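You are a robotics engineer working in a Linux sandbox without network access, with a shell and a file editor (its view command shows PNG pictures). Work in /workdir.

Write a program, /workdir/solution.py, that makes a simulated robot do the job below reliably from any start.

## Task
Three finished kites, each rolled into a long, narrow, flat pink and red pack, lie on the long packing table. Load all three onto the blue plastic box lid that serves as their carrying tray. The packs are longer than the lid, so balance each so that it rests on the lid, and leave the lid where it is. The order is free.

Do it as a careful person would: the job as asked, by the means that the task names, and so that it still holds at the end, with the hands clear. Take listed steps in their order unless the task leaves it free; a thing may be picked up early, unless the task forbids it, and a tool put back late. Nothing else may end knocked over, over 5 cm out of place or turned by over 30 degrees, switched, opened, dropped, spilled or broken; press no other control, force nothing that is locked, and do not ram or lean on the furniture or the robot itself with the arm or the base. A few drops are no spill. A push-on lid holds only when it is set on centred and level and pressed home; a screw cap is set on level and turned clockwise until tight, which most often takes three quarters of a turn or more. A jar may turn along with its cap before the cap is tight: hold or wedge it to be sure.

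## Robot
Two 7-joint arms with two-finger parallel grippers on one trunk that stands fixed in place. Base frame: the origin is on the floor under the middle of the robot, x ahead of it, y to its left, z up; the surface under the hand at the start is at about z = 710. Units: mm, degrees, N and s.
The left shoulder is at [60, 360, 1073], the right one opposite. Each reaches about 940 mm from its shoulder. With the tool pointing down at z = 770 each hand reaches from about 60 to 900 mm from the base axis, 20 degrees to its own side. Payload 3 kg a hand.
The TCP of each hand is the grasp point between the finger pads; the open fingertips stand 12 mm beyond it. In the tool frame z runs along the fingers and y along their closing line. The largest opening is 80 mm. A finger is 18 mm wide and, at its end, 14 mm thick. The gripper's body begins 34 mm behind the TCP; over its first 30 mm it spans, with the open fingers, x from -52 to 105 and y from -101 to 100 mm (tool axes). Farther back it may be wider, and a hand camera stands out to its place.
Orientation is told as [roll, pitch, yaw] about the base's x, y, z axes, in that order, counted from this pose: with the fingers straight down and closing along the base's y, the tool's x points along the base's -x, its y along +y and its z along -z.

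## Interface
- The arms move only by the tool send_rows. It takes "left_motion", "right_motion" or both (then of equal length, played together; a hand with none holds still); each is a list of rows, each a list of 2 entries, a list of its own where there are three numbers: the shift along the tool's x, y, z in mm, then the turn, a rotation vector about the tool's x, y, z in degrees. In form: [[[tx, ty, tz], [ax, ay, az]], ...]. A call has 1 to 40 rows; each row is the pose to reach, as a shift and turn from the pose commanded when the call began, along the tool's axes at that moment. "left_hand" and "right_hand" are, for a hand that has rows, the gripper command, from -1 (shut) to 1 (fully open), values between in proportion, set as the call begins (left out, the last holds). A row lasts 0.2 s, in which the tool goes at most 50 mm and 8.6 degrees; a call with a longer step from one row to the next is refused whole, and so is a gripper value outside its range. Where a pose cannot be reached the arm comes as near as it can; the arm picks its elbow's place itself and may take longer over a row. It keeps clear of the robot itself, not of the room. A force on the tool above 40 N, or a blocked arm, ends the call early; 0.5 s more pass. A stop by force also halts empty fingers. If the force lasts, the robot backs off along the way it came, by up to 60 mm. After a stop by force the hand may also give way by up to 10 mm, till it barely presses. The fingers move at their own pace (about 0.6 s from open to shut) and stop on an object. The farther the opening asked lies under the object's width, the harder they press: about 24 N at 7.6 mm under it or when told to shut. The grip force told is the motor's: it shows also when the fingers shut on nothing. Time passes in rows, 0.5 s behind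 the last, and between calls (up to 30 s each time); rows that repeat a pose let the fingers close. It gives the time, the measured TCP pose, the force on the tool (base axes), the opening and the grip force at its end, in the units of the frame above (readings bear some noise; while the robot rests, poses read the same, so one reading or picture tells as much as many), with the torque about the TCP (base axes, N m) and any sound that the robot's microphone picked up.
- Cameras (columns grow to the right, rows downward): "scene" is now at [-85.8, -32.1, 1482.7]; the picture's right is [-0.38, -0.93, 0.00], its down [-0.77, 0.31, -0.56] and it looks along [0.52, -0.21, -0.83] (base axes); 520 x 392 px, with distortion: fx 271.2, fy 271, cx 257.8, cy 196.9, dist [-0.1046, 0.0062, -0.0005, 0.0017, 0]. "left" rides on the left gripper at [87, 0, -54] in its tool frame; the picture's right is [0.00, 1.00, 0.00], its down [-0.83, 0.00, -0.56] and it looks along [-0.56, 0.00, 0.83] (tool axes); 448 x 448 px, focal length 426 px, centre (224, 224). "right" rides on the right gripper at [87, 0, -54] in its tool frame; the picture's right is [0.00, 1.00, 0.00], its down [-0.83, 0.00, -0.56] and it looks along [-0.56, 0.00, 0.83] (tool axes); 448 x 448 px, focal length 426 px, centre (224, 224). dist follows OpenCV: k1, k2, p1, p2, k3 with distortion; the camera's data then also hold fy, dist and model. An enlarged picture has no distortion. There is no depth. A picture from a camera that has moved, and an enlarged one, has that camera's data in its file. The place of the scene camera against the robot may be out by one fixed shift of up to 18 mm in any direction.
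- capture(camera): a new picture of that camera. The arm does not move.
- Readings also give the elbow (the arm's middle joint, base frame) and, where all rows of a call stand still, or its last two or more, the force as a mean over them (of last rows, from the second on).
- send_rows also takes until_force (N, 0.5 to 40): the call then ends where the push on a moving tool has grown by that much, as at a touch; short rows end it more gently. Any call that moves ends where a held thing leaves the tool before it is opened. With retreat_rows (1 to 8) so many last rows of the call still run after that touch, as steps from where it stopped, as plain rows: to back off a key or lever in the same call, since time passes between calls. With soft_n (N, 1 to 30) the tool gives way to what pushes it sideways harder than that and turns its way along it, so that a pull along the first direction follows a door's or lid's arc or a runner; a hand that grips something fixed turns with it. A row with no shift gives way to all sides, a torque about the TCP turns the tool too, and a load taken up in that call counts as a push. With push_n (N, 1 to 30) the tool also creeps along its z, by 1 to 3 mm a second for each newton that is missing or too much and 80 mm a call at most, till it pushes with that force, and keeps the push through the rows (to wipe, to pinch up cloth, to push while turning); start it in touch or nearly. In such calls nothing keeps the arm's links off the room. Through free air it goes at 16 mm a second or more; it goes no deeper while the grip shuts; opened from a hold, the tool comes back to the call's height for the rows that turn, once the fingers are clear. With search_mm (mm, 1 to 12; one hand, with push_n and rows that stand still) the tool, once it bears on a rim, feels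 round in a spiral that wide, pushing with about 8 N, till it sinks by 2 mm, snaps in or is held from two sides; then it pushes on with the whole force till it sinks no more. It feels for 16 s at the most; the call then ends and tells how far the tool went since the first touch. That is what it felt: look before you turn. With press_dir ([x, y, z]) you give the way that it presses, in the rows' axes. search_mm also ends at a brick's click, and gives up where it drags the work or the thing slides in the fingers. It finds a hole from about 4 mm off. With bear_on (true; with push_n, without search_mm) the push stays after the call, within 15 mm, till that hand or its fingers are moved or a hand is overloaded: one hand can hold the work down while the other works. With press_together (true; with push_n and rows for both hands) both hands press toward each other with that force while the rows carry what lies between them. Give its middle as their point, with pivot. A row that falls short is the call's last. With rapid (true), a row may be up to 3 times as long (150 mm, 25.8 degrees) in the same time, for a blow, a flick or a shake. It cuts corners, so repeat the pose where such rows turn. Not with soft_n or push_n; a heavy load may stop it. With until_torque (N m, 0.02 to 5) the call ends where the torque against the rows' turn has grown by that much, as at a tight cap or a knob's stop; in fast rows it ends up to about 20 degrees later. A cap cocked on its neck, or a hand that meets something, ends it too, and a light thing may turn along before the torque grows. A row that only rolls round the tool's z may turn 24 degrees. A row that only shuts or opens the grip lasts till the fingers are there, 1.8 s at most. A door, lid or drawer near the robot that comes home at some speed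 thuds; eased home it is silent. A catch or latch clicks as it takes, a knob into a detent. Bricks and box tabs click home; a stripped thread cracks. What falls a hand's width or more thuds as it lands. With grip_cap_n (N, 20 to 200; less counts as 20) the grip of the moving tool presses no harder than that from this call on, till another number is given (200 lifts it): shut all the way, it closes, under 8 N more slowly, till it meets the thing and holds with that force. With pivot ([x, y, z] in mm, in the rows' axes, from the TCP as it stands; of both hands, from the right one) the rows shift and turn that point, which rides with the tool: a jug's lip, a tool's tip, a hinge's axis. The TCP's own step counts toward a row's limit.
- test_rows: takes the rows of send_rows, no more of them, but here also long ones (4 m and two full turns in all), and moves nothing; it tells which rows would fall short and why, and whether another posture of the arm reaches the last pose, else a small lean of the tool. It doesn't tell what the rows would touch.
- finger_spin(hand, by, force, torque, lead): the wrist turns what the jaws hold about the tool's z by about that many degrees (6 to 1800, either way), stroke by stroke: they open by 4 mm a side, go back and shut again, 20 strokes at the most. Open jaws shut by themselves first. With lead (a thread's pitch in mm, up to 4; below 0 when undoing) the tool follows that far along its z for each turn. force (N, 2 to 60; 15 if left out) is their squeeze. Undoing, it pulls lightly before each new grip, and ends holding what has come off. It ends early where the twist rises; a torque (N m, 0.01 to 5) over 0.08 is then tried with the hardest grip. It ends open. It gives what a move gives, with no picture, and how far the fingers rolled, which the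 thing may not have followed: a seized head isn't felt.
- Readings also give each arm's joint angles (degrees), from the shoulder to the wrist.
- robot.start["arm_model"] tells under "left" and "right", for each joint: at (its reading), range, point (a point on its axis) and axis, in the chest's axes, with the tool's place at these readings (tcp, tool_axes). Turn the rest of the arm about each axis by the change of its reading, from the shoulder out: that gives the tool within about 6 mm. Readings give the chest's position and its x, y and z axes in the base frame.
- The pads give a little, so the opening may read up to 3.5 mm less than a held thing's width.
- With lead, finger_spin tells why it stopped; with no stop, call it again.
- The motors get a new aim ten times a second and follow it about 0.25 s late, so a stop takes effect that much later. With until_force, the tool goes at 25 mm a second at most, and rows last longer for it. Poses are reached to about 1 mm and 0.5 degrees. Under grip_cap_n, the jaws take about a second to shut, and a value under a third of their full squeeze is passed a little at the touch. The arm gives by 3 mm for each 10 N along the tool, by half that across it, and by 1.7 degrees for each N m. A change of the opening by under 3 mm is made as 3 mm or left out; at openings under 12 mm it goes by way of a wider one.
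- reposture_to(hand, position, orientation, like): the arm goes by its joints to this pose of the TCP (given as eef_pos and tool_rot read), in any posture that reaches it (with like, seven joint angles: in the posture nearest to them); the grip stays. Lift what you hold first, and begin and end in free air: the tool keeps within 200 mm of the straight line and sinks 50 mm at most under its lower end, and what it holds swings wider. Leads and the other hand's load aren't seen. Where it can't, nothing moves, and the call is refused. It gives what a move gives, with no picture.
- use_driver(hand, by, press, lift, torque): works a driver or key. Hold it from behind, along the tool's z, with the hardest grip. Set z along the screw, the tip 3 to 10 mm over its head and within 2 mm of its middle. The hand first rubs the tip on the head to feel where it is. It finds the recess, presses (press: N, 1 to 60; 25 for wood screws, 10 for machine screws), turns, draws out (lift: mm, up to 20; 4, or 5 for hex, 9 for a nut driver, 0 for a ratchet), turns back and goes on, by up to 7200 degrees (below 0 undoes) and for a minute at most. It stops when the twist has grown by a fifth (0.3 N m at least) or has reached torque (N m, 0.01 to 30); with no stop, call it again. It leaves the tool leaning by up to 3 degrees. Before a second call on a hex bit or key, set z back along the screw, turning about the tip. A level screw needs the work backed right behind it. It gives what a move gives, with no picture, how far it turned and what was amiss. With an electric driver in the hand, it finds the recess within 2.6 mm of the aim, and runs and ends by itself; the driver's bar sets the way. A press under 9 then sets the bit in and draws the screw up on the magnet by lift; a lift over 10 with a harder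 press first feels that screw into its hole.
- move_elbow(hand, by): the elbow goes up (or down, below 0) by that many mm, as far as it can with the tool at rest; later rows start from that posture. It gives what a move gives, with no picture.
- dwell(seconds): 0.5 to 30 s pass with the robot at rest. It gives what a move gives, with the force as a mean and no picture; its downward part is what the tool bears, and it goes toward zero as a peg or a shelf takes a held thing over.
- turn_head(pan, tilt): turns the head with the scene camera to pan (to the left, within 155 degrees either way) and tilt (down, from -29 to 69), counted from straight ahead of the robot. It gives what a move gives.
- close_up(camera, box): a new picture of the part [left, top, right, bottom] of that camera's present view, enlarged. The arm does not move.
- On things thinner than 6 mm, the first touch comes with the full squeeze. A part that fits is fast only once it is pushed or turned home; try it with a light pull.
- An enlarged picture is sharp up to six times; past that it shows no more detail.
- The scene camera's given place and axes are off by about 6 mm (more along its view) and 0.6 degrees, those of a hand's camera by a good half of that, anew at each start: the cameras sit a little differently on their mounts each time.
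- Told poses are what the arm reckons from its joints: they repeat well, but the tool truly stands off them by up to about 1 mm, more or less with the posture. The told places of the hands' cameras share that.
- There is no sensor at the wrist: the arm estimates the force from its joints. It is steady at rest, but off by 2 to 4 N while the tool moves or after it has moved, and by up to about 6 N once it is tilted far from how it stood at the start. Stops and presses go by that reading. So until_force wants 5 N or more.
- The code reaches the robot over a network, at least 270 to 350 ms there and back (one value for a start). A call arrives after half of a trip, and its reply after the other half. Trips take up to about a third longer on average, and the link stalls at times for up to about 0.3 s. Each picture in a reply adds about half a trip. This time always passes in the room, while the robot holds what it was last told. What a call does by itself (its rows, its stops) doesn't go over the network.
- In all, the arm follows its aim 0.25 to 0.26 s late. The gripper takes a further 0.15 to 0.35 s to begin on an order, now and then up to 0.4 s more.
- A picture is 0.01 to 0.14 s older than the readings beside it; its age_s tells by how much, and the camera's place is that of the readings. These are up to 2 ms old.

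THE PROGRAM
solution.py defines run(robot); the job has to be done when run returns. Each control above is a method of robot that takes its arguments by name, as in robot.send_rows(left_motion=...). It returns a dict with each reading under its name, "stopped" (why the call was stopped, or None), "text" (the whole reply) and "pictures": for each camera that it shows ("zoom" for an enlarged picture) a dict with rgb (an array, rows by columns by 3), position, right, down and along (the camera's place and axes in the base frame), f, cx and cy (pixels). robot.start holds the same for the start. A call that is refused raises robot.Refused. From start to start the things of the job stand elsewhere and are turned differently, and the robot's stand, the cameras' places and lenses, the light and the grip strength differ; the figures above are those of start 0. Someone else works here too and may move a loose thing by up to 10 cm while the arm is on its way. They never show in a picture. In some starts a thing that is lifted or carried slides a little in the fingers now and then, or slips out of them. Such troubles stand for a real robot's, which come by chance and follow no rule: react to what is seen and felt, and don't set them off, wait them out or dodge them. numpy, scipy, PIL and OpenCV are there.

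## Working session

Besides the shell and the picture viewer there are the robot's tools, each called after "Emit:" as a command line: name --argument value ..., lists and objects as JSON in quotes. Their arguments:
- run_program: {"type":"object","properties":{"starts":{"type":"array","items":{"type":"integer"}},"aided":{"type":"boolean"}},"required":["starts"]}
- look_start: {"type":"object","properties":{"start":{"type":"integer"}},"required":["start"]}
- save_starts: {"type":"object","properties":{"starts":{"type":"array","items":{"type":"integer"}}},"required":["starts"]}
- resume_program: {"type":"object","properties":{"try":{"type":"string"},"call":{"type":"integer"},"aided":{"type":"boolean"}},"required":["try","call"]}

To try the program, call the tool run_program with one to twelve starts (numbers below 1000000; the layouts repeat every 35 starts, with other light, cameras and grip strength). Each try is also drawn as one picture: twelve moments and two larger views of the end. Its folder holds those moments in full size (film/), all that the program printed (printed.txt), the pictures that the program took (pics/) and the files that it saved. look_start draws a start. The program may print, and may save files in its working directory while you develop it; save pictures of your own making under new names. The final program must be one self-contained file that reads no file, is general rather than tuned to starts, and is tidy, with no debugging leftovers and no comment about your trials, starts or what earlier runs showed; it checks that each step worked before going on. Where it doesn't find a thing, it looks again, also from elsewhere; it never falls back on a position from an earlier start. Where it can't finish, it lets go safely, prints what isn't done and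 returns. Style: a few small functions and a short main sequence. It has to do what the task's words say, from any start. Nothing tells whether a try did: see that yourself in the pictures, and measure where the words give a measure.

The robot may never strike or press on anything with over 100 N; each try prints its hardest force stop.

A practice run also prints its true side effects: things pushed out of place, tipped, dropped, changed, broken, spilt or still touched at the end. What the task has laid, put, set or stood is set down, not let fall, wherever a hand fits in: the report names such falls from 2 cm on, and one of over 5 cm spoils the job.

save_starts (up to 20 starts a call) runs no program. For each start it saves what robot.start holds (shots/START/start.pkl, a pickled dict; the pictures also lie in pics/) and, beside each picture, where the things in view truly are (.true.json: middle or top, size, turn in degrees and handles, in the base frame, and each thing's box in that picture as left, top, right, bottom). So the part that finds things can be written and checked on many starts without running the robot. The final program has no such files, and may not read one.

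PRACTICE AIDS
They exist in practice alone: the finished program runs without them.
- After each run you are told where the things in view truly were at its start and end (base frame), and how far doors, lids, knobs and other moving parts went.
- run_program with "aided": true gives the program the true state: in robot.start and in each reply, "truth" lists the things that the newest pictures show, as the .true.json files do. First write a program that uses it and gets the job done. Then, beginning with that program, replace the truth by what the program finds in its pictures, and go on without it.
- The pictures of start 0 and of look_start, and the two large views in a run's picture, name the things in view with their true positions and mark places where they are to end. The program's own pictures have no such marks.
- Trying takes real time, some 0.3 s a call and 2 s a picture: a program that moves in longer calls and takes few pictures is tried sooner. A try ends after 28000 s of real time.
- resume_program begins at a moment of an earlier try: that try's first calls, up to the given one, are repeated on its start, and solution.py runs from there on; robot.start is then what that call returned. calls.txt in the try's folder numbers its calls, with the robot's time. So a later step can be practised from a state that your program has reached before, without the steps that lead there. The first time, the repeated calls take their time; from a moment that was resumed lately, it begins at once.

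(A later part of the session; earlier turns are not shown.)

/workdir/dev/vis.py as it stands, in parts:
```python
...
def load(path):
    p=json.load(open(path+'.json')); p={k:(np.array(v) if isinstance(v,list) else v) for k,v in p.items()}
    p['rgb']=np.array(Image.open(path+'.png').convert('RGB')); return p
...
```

View /workdir/v.png

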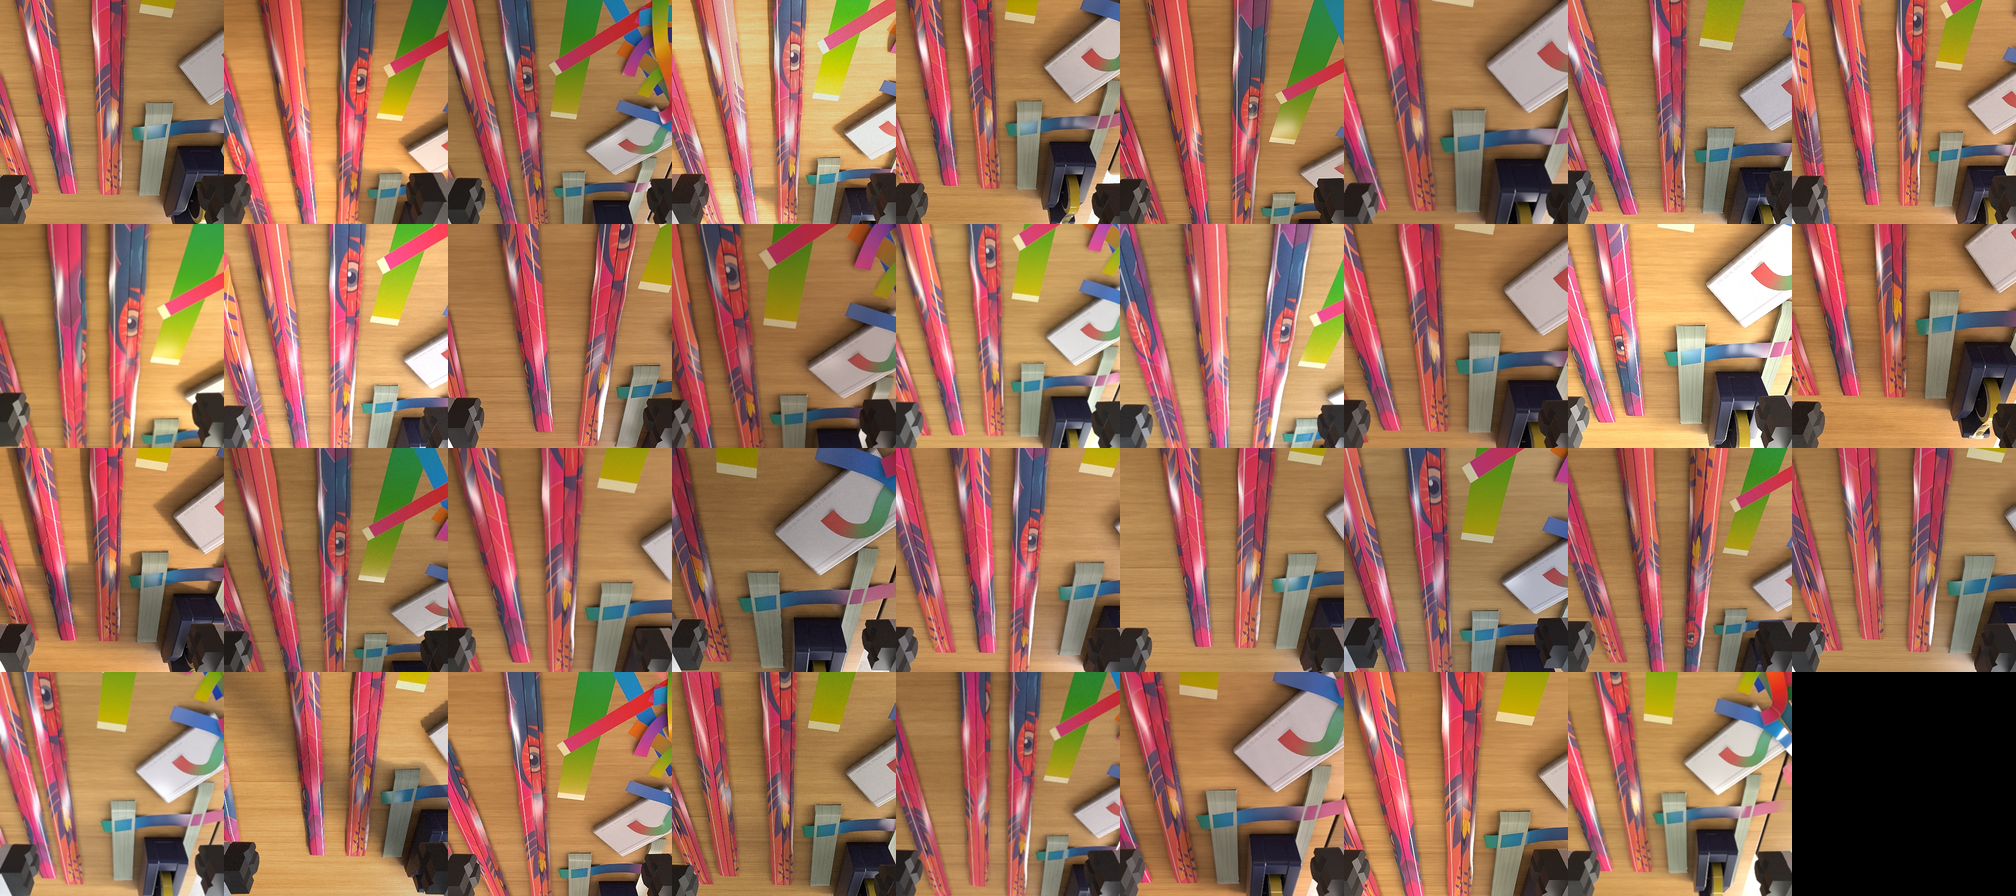

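```bash
cd /workdir; cat > dev/p1.py <<'E'
"""Load three packed kites side by side onto the blue box lid.

A place on the table is an array [x, y, angle] (mm, degrees; the angle is that of the long side).
"""
import cv2
import numpy as np
from scipy.spatial.transform import Rotation

TABLE_Z = 710.0
PACK = (690.0, 48.0, 8.0)          # length, width, height
LID = (400.0, 290.0, 23.0)
PACK_COUNT = 3

MAP_ORIGIN = np.array([0.0, -1050.0])
MAP_SIZE = np.array([1400.0, 1750.0])
MAP_STEP = 2.0
WORK_AREA = np.array([680.0, -130.0, 0.0])
WORK_RADIUS = 620.0


# ---------------------------------------------------------------- plane geometry

def wrap(angle):
    """The same line direction, between -90 and 90 degrees."""
    return (angle + 90.0) % 180.0 - 90.0


def axes(place):
    """Rows: the unit vectors along and across a place."""
    c, s = np.cos(np.radians(place[2])), np.sin(np.radians(place[2]))
    return np.array([[c, s], [-s, c]])


def shifted(place, along=0.0, across=0.0):
    return np.append(place[:2] + np.array([along, across]) @ axes(place), place[2])


def relative(place, origin):
    """Along, across and turn of a place, seen from another."""
    return np.append(axes(origin) @ (place[:2] - origin[:2]), wrap(place[2] - origin[2]))


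def near(place, origin, tolerance):
    return bool(np.all(np.abs(relative(place, origin)) <= tolerance))


def distance_to_box(points, place, size):
    outside = np.abs((points - place[:2]) @ axes(place).T) - np.array(size[:2]) / 2
    return np.linalg.norm(np.maximum(outside, 0.0), axis=-1)


def centre_line(place):
    return place[:2] + np.linspace(-0.5, 0.5, 70)[:, None] * PACK[0] * axes(place)[0]


# ---------------------------------------------------------------- seeing

def evidence(picture, size):
    """Per pixel: positive for the thing's colours, negative for its surroundings, 0 for grey."""
    hue, saturation, value = cv2.split(cv2.cvtColor(picture["rgb"].astype(np.float32) / 255, cv2.COLOR_RGB2HSV))
    coloured = (saturation > 0.22) & (value > 0.12)
    woody = (hue > 20) & (hue < 50) & (saturation > 0.3)
    wood_hue = min(np.median(hue[woody]), 33.0) if woody.mean() > 0.1 else 30.0
    ground = coloured & (hue > wood_hue - 8) & (hue < 195)
    blue = coloured & (hue > 216) & (hue < 238)
    red = coloured & ((hue < wood_hue - 11) | (hue > 255))
    return (1.0 * blue - ground if size is LID else 1.0 * red - ground - 0.5 * blue).astype(np.float32)


def map_points():
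    x, y = (np.arange(o, o + s, MAP_STEP) for o, s in zip(MAP_ORIGIN, MAP_SIZE))
    return np.dstack(np.meshgrid(x, y))


def top_view(picture, size, z):
    """The picture's evidence for a thing, laid out on the level plane at height z."""
    points = map_points()
    rays = np.dstack([points, np.full(points.shape[:2], z)]) - picture["position"]
    depth = np.maximum(rays @ picture["along"], 1.0)
    x, y = rays @ picture["right"] / depth, rays @ picture["down"] / depth
    r = x * x + y * y
    k1, k2, p1, p2, k3 = picture.get("dist", np.zeros(5))
    gain = 1 + r * (k1 + r * (k2 + r * k3))
    u = picture["cx"] + picture["f"] * (x * gain + 2 * p1 * x * y + p2 * (r + 2 * x * x))
    v = picture["cy"] + picture.get("fy", picture["f"]) * (y * gain + p1 * (r + 2 * y * y) + 2 * p2 * x * y)
    u[r > 2.2], v[r > 2.2] = -9.0, -9.0
    return cv2.remap(evidence(picture, size), np.float32(u - 0.5), np.float32(v - 0.5), cv2.INTER_LINEAR)


def search_box(view, size, guess, span, step):
    """The place within span (along, across, turn) of the guess where a box fits best, and its score."""
    inner = np.round(np.array(size[:2]) / 2 / step).astype(int)
    outer = inner + np.round(np.array([24.0, 12.0]) / step).astype(int)
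    slack = np.round(np.array(span[:2]) / step).astype(int)
    half = outer + slack
    turn_step = np.degrees(step / size[0]) * 3
    best = guess, -np.inf
    for turn in np.linspace(-span[2], span[2], 2 * int(np.ceil(span[2] / turn_step)) + 1):
        place = guess + [0, 0, turn]
        corner = shifted(place, *(-half * step))[:2]
        to_map = np.column_stack([axes(place).T * step, corner - MAP_ORIGIN]) / MAP_STEP
        patch = cv2.warpAffine(view, to_map, tuple(2 * half + 1), flags=cv2.INTER_LINEAR | cv2.WARP_INVERSE_MAP)
        inside, around = (cv2.boxFilter(patch, -1, tuple(2 * h + 1), normalize=False) for h in (inner, outer))
        score = (inside - 0.7 * (around - inside))[outer[1]:-outer[1], outer[0]:-outer[0]] / np.prod(2 * inner + 1)
        row, column = np.unravel_index(score.argmax(), score.shape)
        if score[row, column] > best[1]:
            best = shifted(place, *((np.array([column, row]) - slack) * step)), score[row, column]
    return best


def fit_box(view, size, guess, span):
    rough, _ = search_box(view, size, guess, span, 4.0)
    return search_box(view, size, rough, np.minimum(span, (10.0, 10.0, 2.0)), 1.0)


def find_lid(picture):
    view = top_view(picture, LID, TABLE_Z + LID[2] / 2)
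    lid, score = fit_box(view, LID, WORK_AREA, (WORK_RADIUS, WORK_RADIUS, 90.0))
    return lid, score


def find_packs(picture, n=PACK_COUNT):
    view = top_view(picture, PACK, TABLE_Z + PACK[2] - 2)
    packs = []
    for _ in range(n):
        pack, score = fit_box(view, PACK, WORK_AREA, (WORK_RADIUS, WORK_RADIUS, 90.0))
        view[distance_to_box(map_points(), pack, PACK) < 4] = 0
        packs.append((pack,score))
    return packs
E
cat > dev/t1.py <<'E'
import sys,time; sys.path.insert(0,'dev')
from p1 import *
import pickle,json
np.set_printoptions(precision=1,suppress=True)
for s in range(35):
    p=pickle.load(open(f'shots/{s}/start.pkl','rb'))['pictures']['scene']
    T=json.load(open(f'shots/{s}/pics/000_scene.true.json'))['things']
    K=np.array([[*t['centre'][:2],wrap(t['yaw']-90)] for t in T if t['name']=='packed kite'])
    Ld=[np.array([*t['centre'][:2],wrap(t['yaw'])]) for t in T if t['name']=='box lid'][0]
    t=time.time(); lid,sc=find_lid(p); ks=find_packs(p,4); t=time.time()-t
    f=lambda a,b:'%4d %4d %4.1f'%(a[0]-b[0],a[1]-b[1],wrap(a[2]-b[2]))
    print(f'{s:2d} lid',f(lid,Ld),'%.2f'%sc,' | '.join(['']+[f(k,K[np.abs(K[:,1]-k[1]).argmin()])+' %.2f'%c for k,c in ks[:3]]),'| 4th %d %d %d %.2f'%(*ks[3][0],ks[3][1]),'%.1fs'%t)
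E
python3 dev/t1.py
```

```text
 0 lid    4   -9  0.1 1.02  |  -11    3  0.4 1.18 |   -3    2  0.5 1.10 |   -6    2  0.4 1.01 | 4th 485 668 -28 0.32 1.0s
 1 lid   14  -14 -0.7 1.04  |   12  -15 -0.8 1.23 |   10  -16 -0.5 1.17 |   12  -17 -0.8 0.74 | 4th 710 154 0 0.31 1.0s
 2 lid    8   24  1.0 0.61  |    2   19  1.0 1.19 |    4   20  0.7 1.15 |    3   16  0.4 1.07 | 4th 704 238 0 0.30 1.0s
 3 lid   -2   -1  0.5 0.34  |  -10   -1  0.0 1.09 |  -10    0  0.2 1.06 |  -12   -1 -0.2 0.70 | 4th 679 557 -32 0.38 1.0s
 4 lid    2   -3 -2.5 0.65  |    3   -4  0.0 1.18 |    2   -4 -0.2 1.17 |    3   -7 -0.2 1.07 | 4th 652 66 0 0.33 1.0s
 5 lid   22   -2  0.2 1.01  |   15   -4  0.5 1.22 |   15   -4  0.8 1.17 |   14   -7  0.5 0.91 | 4th 714 165 0 0.30 1.0s
 6 lid   32    1  0.4 1.01  |    9   19  0.7 1.17 |   36   17  0.5 1.11 |   35   19  0.5 0.98 | 4th 640 139 0 0.31 1.1s
 7 lid  -17    6 -0.8 0.93  |  -18    5 -0.8 1.20 |  -15    6 -0.2 1.15 |  -14    1 -0.8 1.02 | 4th 487 673 -31 0.39 1.2s
 8 lid   27  -13  0.2 1.02  |   19    0 -0.2 1.18 |   18   -2 -0.1 1.12 |   15   -1 -0.2 1.02 | 4th 819 -14 -7 0.30 1.0s
 9 lid   12    1 -0.2 1.03  |    8    1 -0.2 1.14 |    9   -1 -0.7 1.16 |    8   -1 -0.4 0.86 | 4th 775 174 -4 0.30 1.0s
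10 lid    7    2 -0.6 1.04  |    9    7 -0.4 1.17 |    8    3 -0.2 1.12 |   11    5 -0.7 0.89 | 4th 672 178 0 0.29 1.0s
11 lid   24  -39  0.3 0.99  |   -8  -12 -0.2 1.14 |   22  -16 -0.6 1.08 |   -7  -12 -0.4 0.87 | 4th 809 479 -29 0.31 1.1s
12 lid   23    0 -0.4 1.04  |   19    8  0.0 1.15 |   16    9  0.1 1.16 |   15    7 -0.2 1.04 | 4th 741 552 -29 0.37 1.1s
13 lid   16  -13  1.3 1.05  |   10   -6  0.2 1.21 |   12   -7  0.4 1.14 |   12   -9  0.0 1.05 | 4th 515 612 -30 0.40 1.0s
14 lid    7    7 -0.7 1.03  |    6   12 -0.2 1.13 |    4   11 -0.4 1.03 |    6    8 -0.8 0.65 | 4th 711 82 0 0.28 1.0s
15 lid  -16   -4  0.2 0.83  |  -18   -2  0.2 1.22 |  -19   -2  0.4 1.16 |  -18   -4  0.0 1.08 | 4th 487 666 -31 0.40 1.0s
16 lid    5   -3  0.6 1.03  |   -2   -4  0.5 1.19 |    4   -3  0.2 1.14 |    0   -5  0.8 1.04 | 4th 699 505 -31 0.40 1.0s
17 lid   26   -1  0.6 1.03  |   10    7  0.2 1.22 |   20    6  0.2 1.14 |   16    6  0.2 1.06 | 4th 608 226 0 0.29 1.0s
18 lid    5    0  0.7 1.04  |   -7    6  1.0 1.22 |   -4    5  1.0 1.19 |   -8    4  0.8 1.10 | 4th 648 175 0 0.30 1.0s
19 lid    6    5 -0.8 1.00  |   18   15 -0.2 1.18 |   23   13  0.0 1.09 |   14   15 -0.4 0.80 | 4th 621 494 -27 0.33 1.0s
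20 lid    8    2  0.5 0.83  |   17    9 -0.2 1.17 |   16    8  0.2 1.07 |   -2    8  0.0 0.81 | 4th 458 676 -29 0.36 1.0s
21 lid    0    1 -0.3 1.04  |    0    0 -0.4 1.21 |    0    2 -0.2 1.13 |    1    0 -0.3 1.05 | 4th 693 528 -30 0.43 0.9s
22 lid   19   -4  0.3 0.67  |   20    0 -0.2 1.11 |   33   -2  0.0 1.07 |   20   -2 -0.4 0.62 | 4th 670 -32 0 0.30 0.9s
23 lid   -9    2  0.9 1.01  |  -16    5  0.2 1.20 |  -16    6  0.1 1.13 |  -18    2  0.0 1.06 | 4th 633 125 0 0.30 1.0s
24 lid   14    8 -0.1 1.03  |   12    9  0.0 1.18 |   16    8  0.0 1.05 |   12    7 -0.2 0.97 | 4th 737 530 -27 0.35 1.0s
25 lid   14   17  0.5 1.04  |    7   26  0.4 1.20 |   12   23  0.4 1.14 |    4   26  0.6 0.90 | 4th 667 195 0 0.29 0.9s
26 lid   -4   -3 -2.5 0.68  |    9    1 -0.4 1.14 |   13    0 -1.2 1.18 |    6   -1 -0.8 0.95 | 4th 665 69 0 0.29 1.0s
27 lid    1   13  0.7 1.05  |   -9   20  0.4 1.13 |   -4   19  0.8 1.05 |   -7   19  0.5 0.94 | 4th 639 40 0 0.29 1.0s
28 lid   -4  -16  0.5 0.64  |   -5  -17 -0.2 1.22 |   -8  -17 -0.5 1.14 |   -5  -17 -0.2 1.12 | 4th 701 524 -33 0.34 1.0s
29 lid   10   -3  0.0 1.04  |    6    0 -0.3 1.20 |    6    2 -0.2 1.11 |    5    0 -0.4 1.05 | 4th 803 533 -30 0.39 1.0s
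30 lid   -2   -8  0.6 1.05  |   -9  -10  0.0 1.21 |  -10   -7  0.0 1.16 |  -10  -12  0.0 1.04 | 4th 492 653 -31 0.39 1.0s
31 lid    5  -19  0.8 0.70  |    9  -18 -0.6 1.13 |   14  -20 -1.0 1.16 |    5  -20 -0.3 0.70 | 4th 562 482 7 0.43 1.0s
32 lid  -19    0 -0.8 1.05  |  -16    4 -0.2 1.24 |  -17    4  0.0 1.16 |  -15    3 -0.2 1.12 | 4th 724 480 -33 0.47 1.0s
33 lid   -1   -1  0.2 0.92  |   -1    4  0.0 1.19 |    7    3  0.0 1.14 |   -7    4  0.0 0.85 | 4th 720 75 0 0.32 1.1s
34 lid   27    9  0.8 1.04  |   20   10  0.2 1.14 |   23    9  0.8 1.08 |   21    8  0.2 0.97 | 4th 681 180 0 0.29 1.0s
```

```bash
cd /workdir; cat > dev/t2.py <<'E'
import sys,time; sys.path.insert(0,'dev')
from p1 import *
import pickle,json
np.set_printoptions(precision=1,suppress=True)
for s in [0,1,5,6,7,8,11,12,13,16,17,18,19,23,24,25,27,30,32,34]:
    p=pickle.load(open(f'shots/{s}/start.pkl','rb'))['pictures']['scene']
    T=json.load(open(f'shots/{s}/pics/000_scene.true.json'))['things']
    K=np.array([[*t['centre'][:2],wrap(t['yaw']-90)] for t in T if t['name']=='packed kite'])
    Ld=[np.array([*t['centre'][:2],wrap(t['yaw'])]) for t in T if t['name']=='box lid'][0]
    tot=np.zeros(3)
    for it in range(3):
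        lid,sc=find_lid(p); ks=find_packs(p,3)
        pairs=[(lid,Ld)]+[(k,K[np.abs(K[:,1]-k[1]).argmin()]) for k,c in ks]
        if it==2: break
        A=np.vstack([np.column_stack([np.eye(2),(a[:2]-p['position'][:2])/(p['position'][2]-715)]) for a,b in pairs])
        e=np.concatenate([(b-a)[:2] for a,b in pairs])
        d=np.linalg.lstsq(A,e)[0]; p['position']=p['position']+d; tot+=d
    f=lambda a,b:'%4d %4d %4.1f'%(a[0]-b[0],a[1]-b[1],wrap(a[2]-b[2]))
    print(f'{s:2d}',' | '.join(f(a,b) for a,b in pairs),tot)
E
python3 dev/t2.py
```

```text
 0    6   -1  0.5 |   -2    1  0.5 |    0    2  0.5 |   -3   -1  0.3 [ 17.3   0.9 -12.9]
 1    0    0 -1.1 |    0    1 -0.8 |   -1    0 -0.5 |   -1    0 -0.8 [-20.   15.2   7.9]
 5    5   -1  0.2 |   -2    2  0.7 |    0    0  0.8 |   -2    0  0.5 [-27.6   3.1  11.3]
 6    7   -3  0.8 |   -3    0  0.5 |    1    0  0.5 |   -1   -1  0.5 [ -8.2 -14.8 -16.1]
 7    0    0 -0.8 |    0    1 -0.8 |    0    2 -0.2 |    1   -2 -0.8 [14.2 -5.1  3. ]
 8    4    0 -0.2 |   -1    2  0.0 |    0    1 -0.1 |   -1   -1 -0.2 [-10.3   5.  -13.7]
11    6   -2 -0.1 |    1    2 -0.4 |   -7    0 -0.2 |   -5   -2 -0.4 [ 10.5  16.5 -20.9]
12    5   -2 -0.4 |   -1    2  0.0 |   -1    1  0.1 |   -2    0 -0.2 [-10.3  -5.6  -8.9]
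13    3   -2  1.0 |   -2    1  0.2 |    0    2  0.4 |   -1   -1  0.0 [-10.4   9.1  -3.7]
16    3    0  0.6 |   -5    0  0.5 |    2    0  0.2 |   -1    0  0.8 [-3.3  4.2  1.2]
17    4    0  0.3 |   -1    0  0.2 |    0    1  0.2 |   -2   -1  0.2 [ -1.2  -3.3 -16.6]
18    9   -2  0.7 |   -1    2  1.0 |   -3    1  0.8 |   -4    0  0.8 [ 7.7 -3.2 -5.2]
19   -9   -2 -0.9 |    1    0 -0.2 |    2    0 -0.2 |    5    0 -0.4 [ -7.6 -12.4  -9. ]
23    5   -1  0.9 |   -1    1  0.2 |   -1    1  0.1 |   -3   -1  0.0 [15.  -3.7  0.7]
24    0    0 -0.2 |   -1    1  0.0 |    4    0  0.0 |    0    0  0.0 [-17.2  -8.7   3.9]
25    5    0  0.5 |    0    0  0.4 |   -2    0  0.5 |   -3    0  0.6 [  1.  -22.7 -12.5]
27    6   -1  0.7 |   -3    1  0.5 |   -1    1  0.8 |   -3    0  0.5 [  9.2 -17.4  -5.1]
30    3   -2  0.6 |   -2    0  0.0 |   -1    2  0.0 |   -3    0 -0.2 [0.8 8.6 9.4]
32   -1    0 -0.8 |    1    1 -0.2 |   -1    1  0.0 |    1    0 -0.2 [24.6 -2.8 -8.6]
34    5   -2  0.8 |   -3    0  0.2 |   -3    0  0.6 |   -1   -1  0.2 [-24.2 -10.3   2. ]
```

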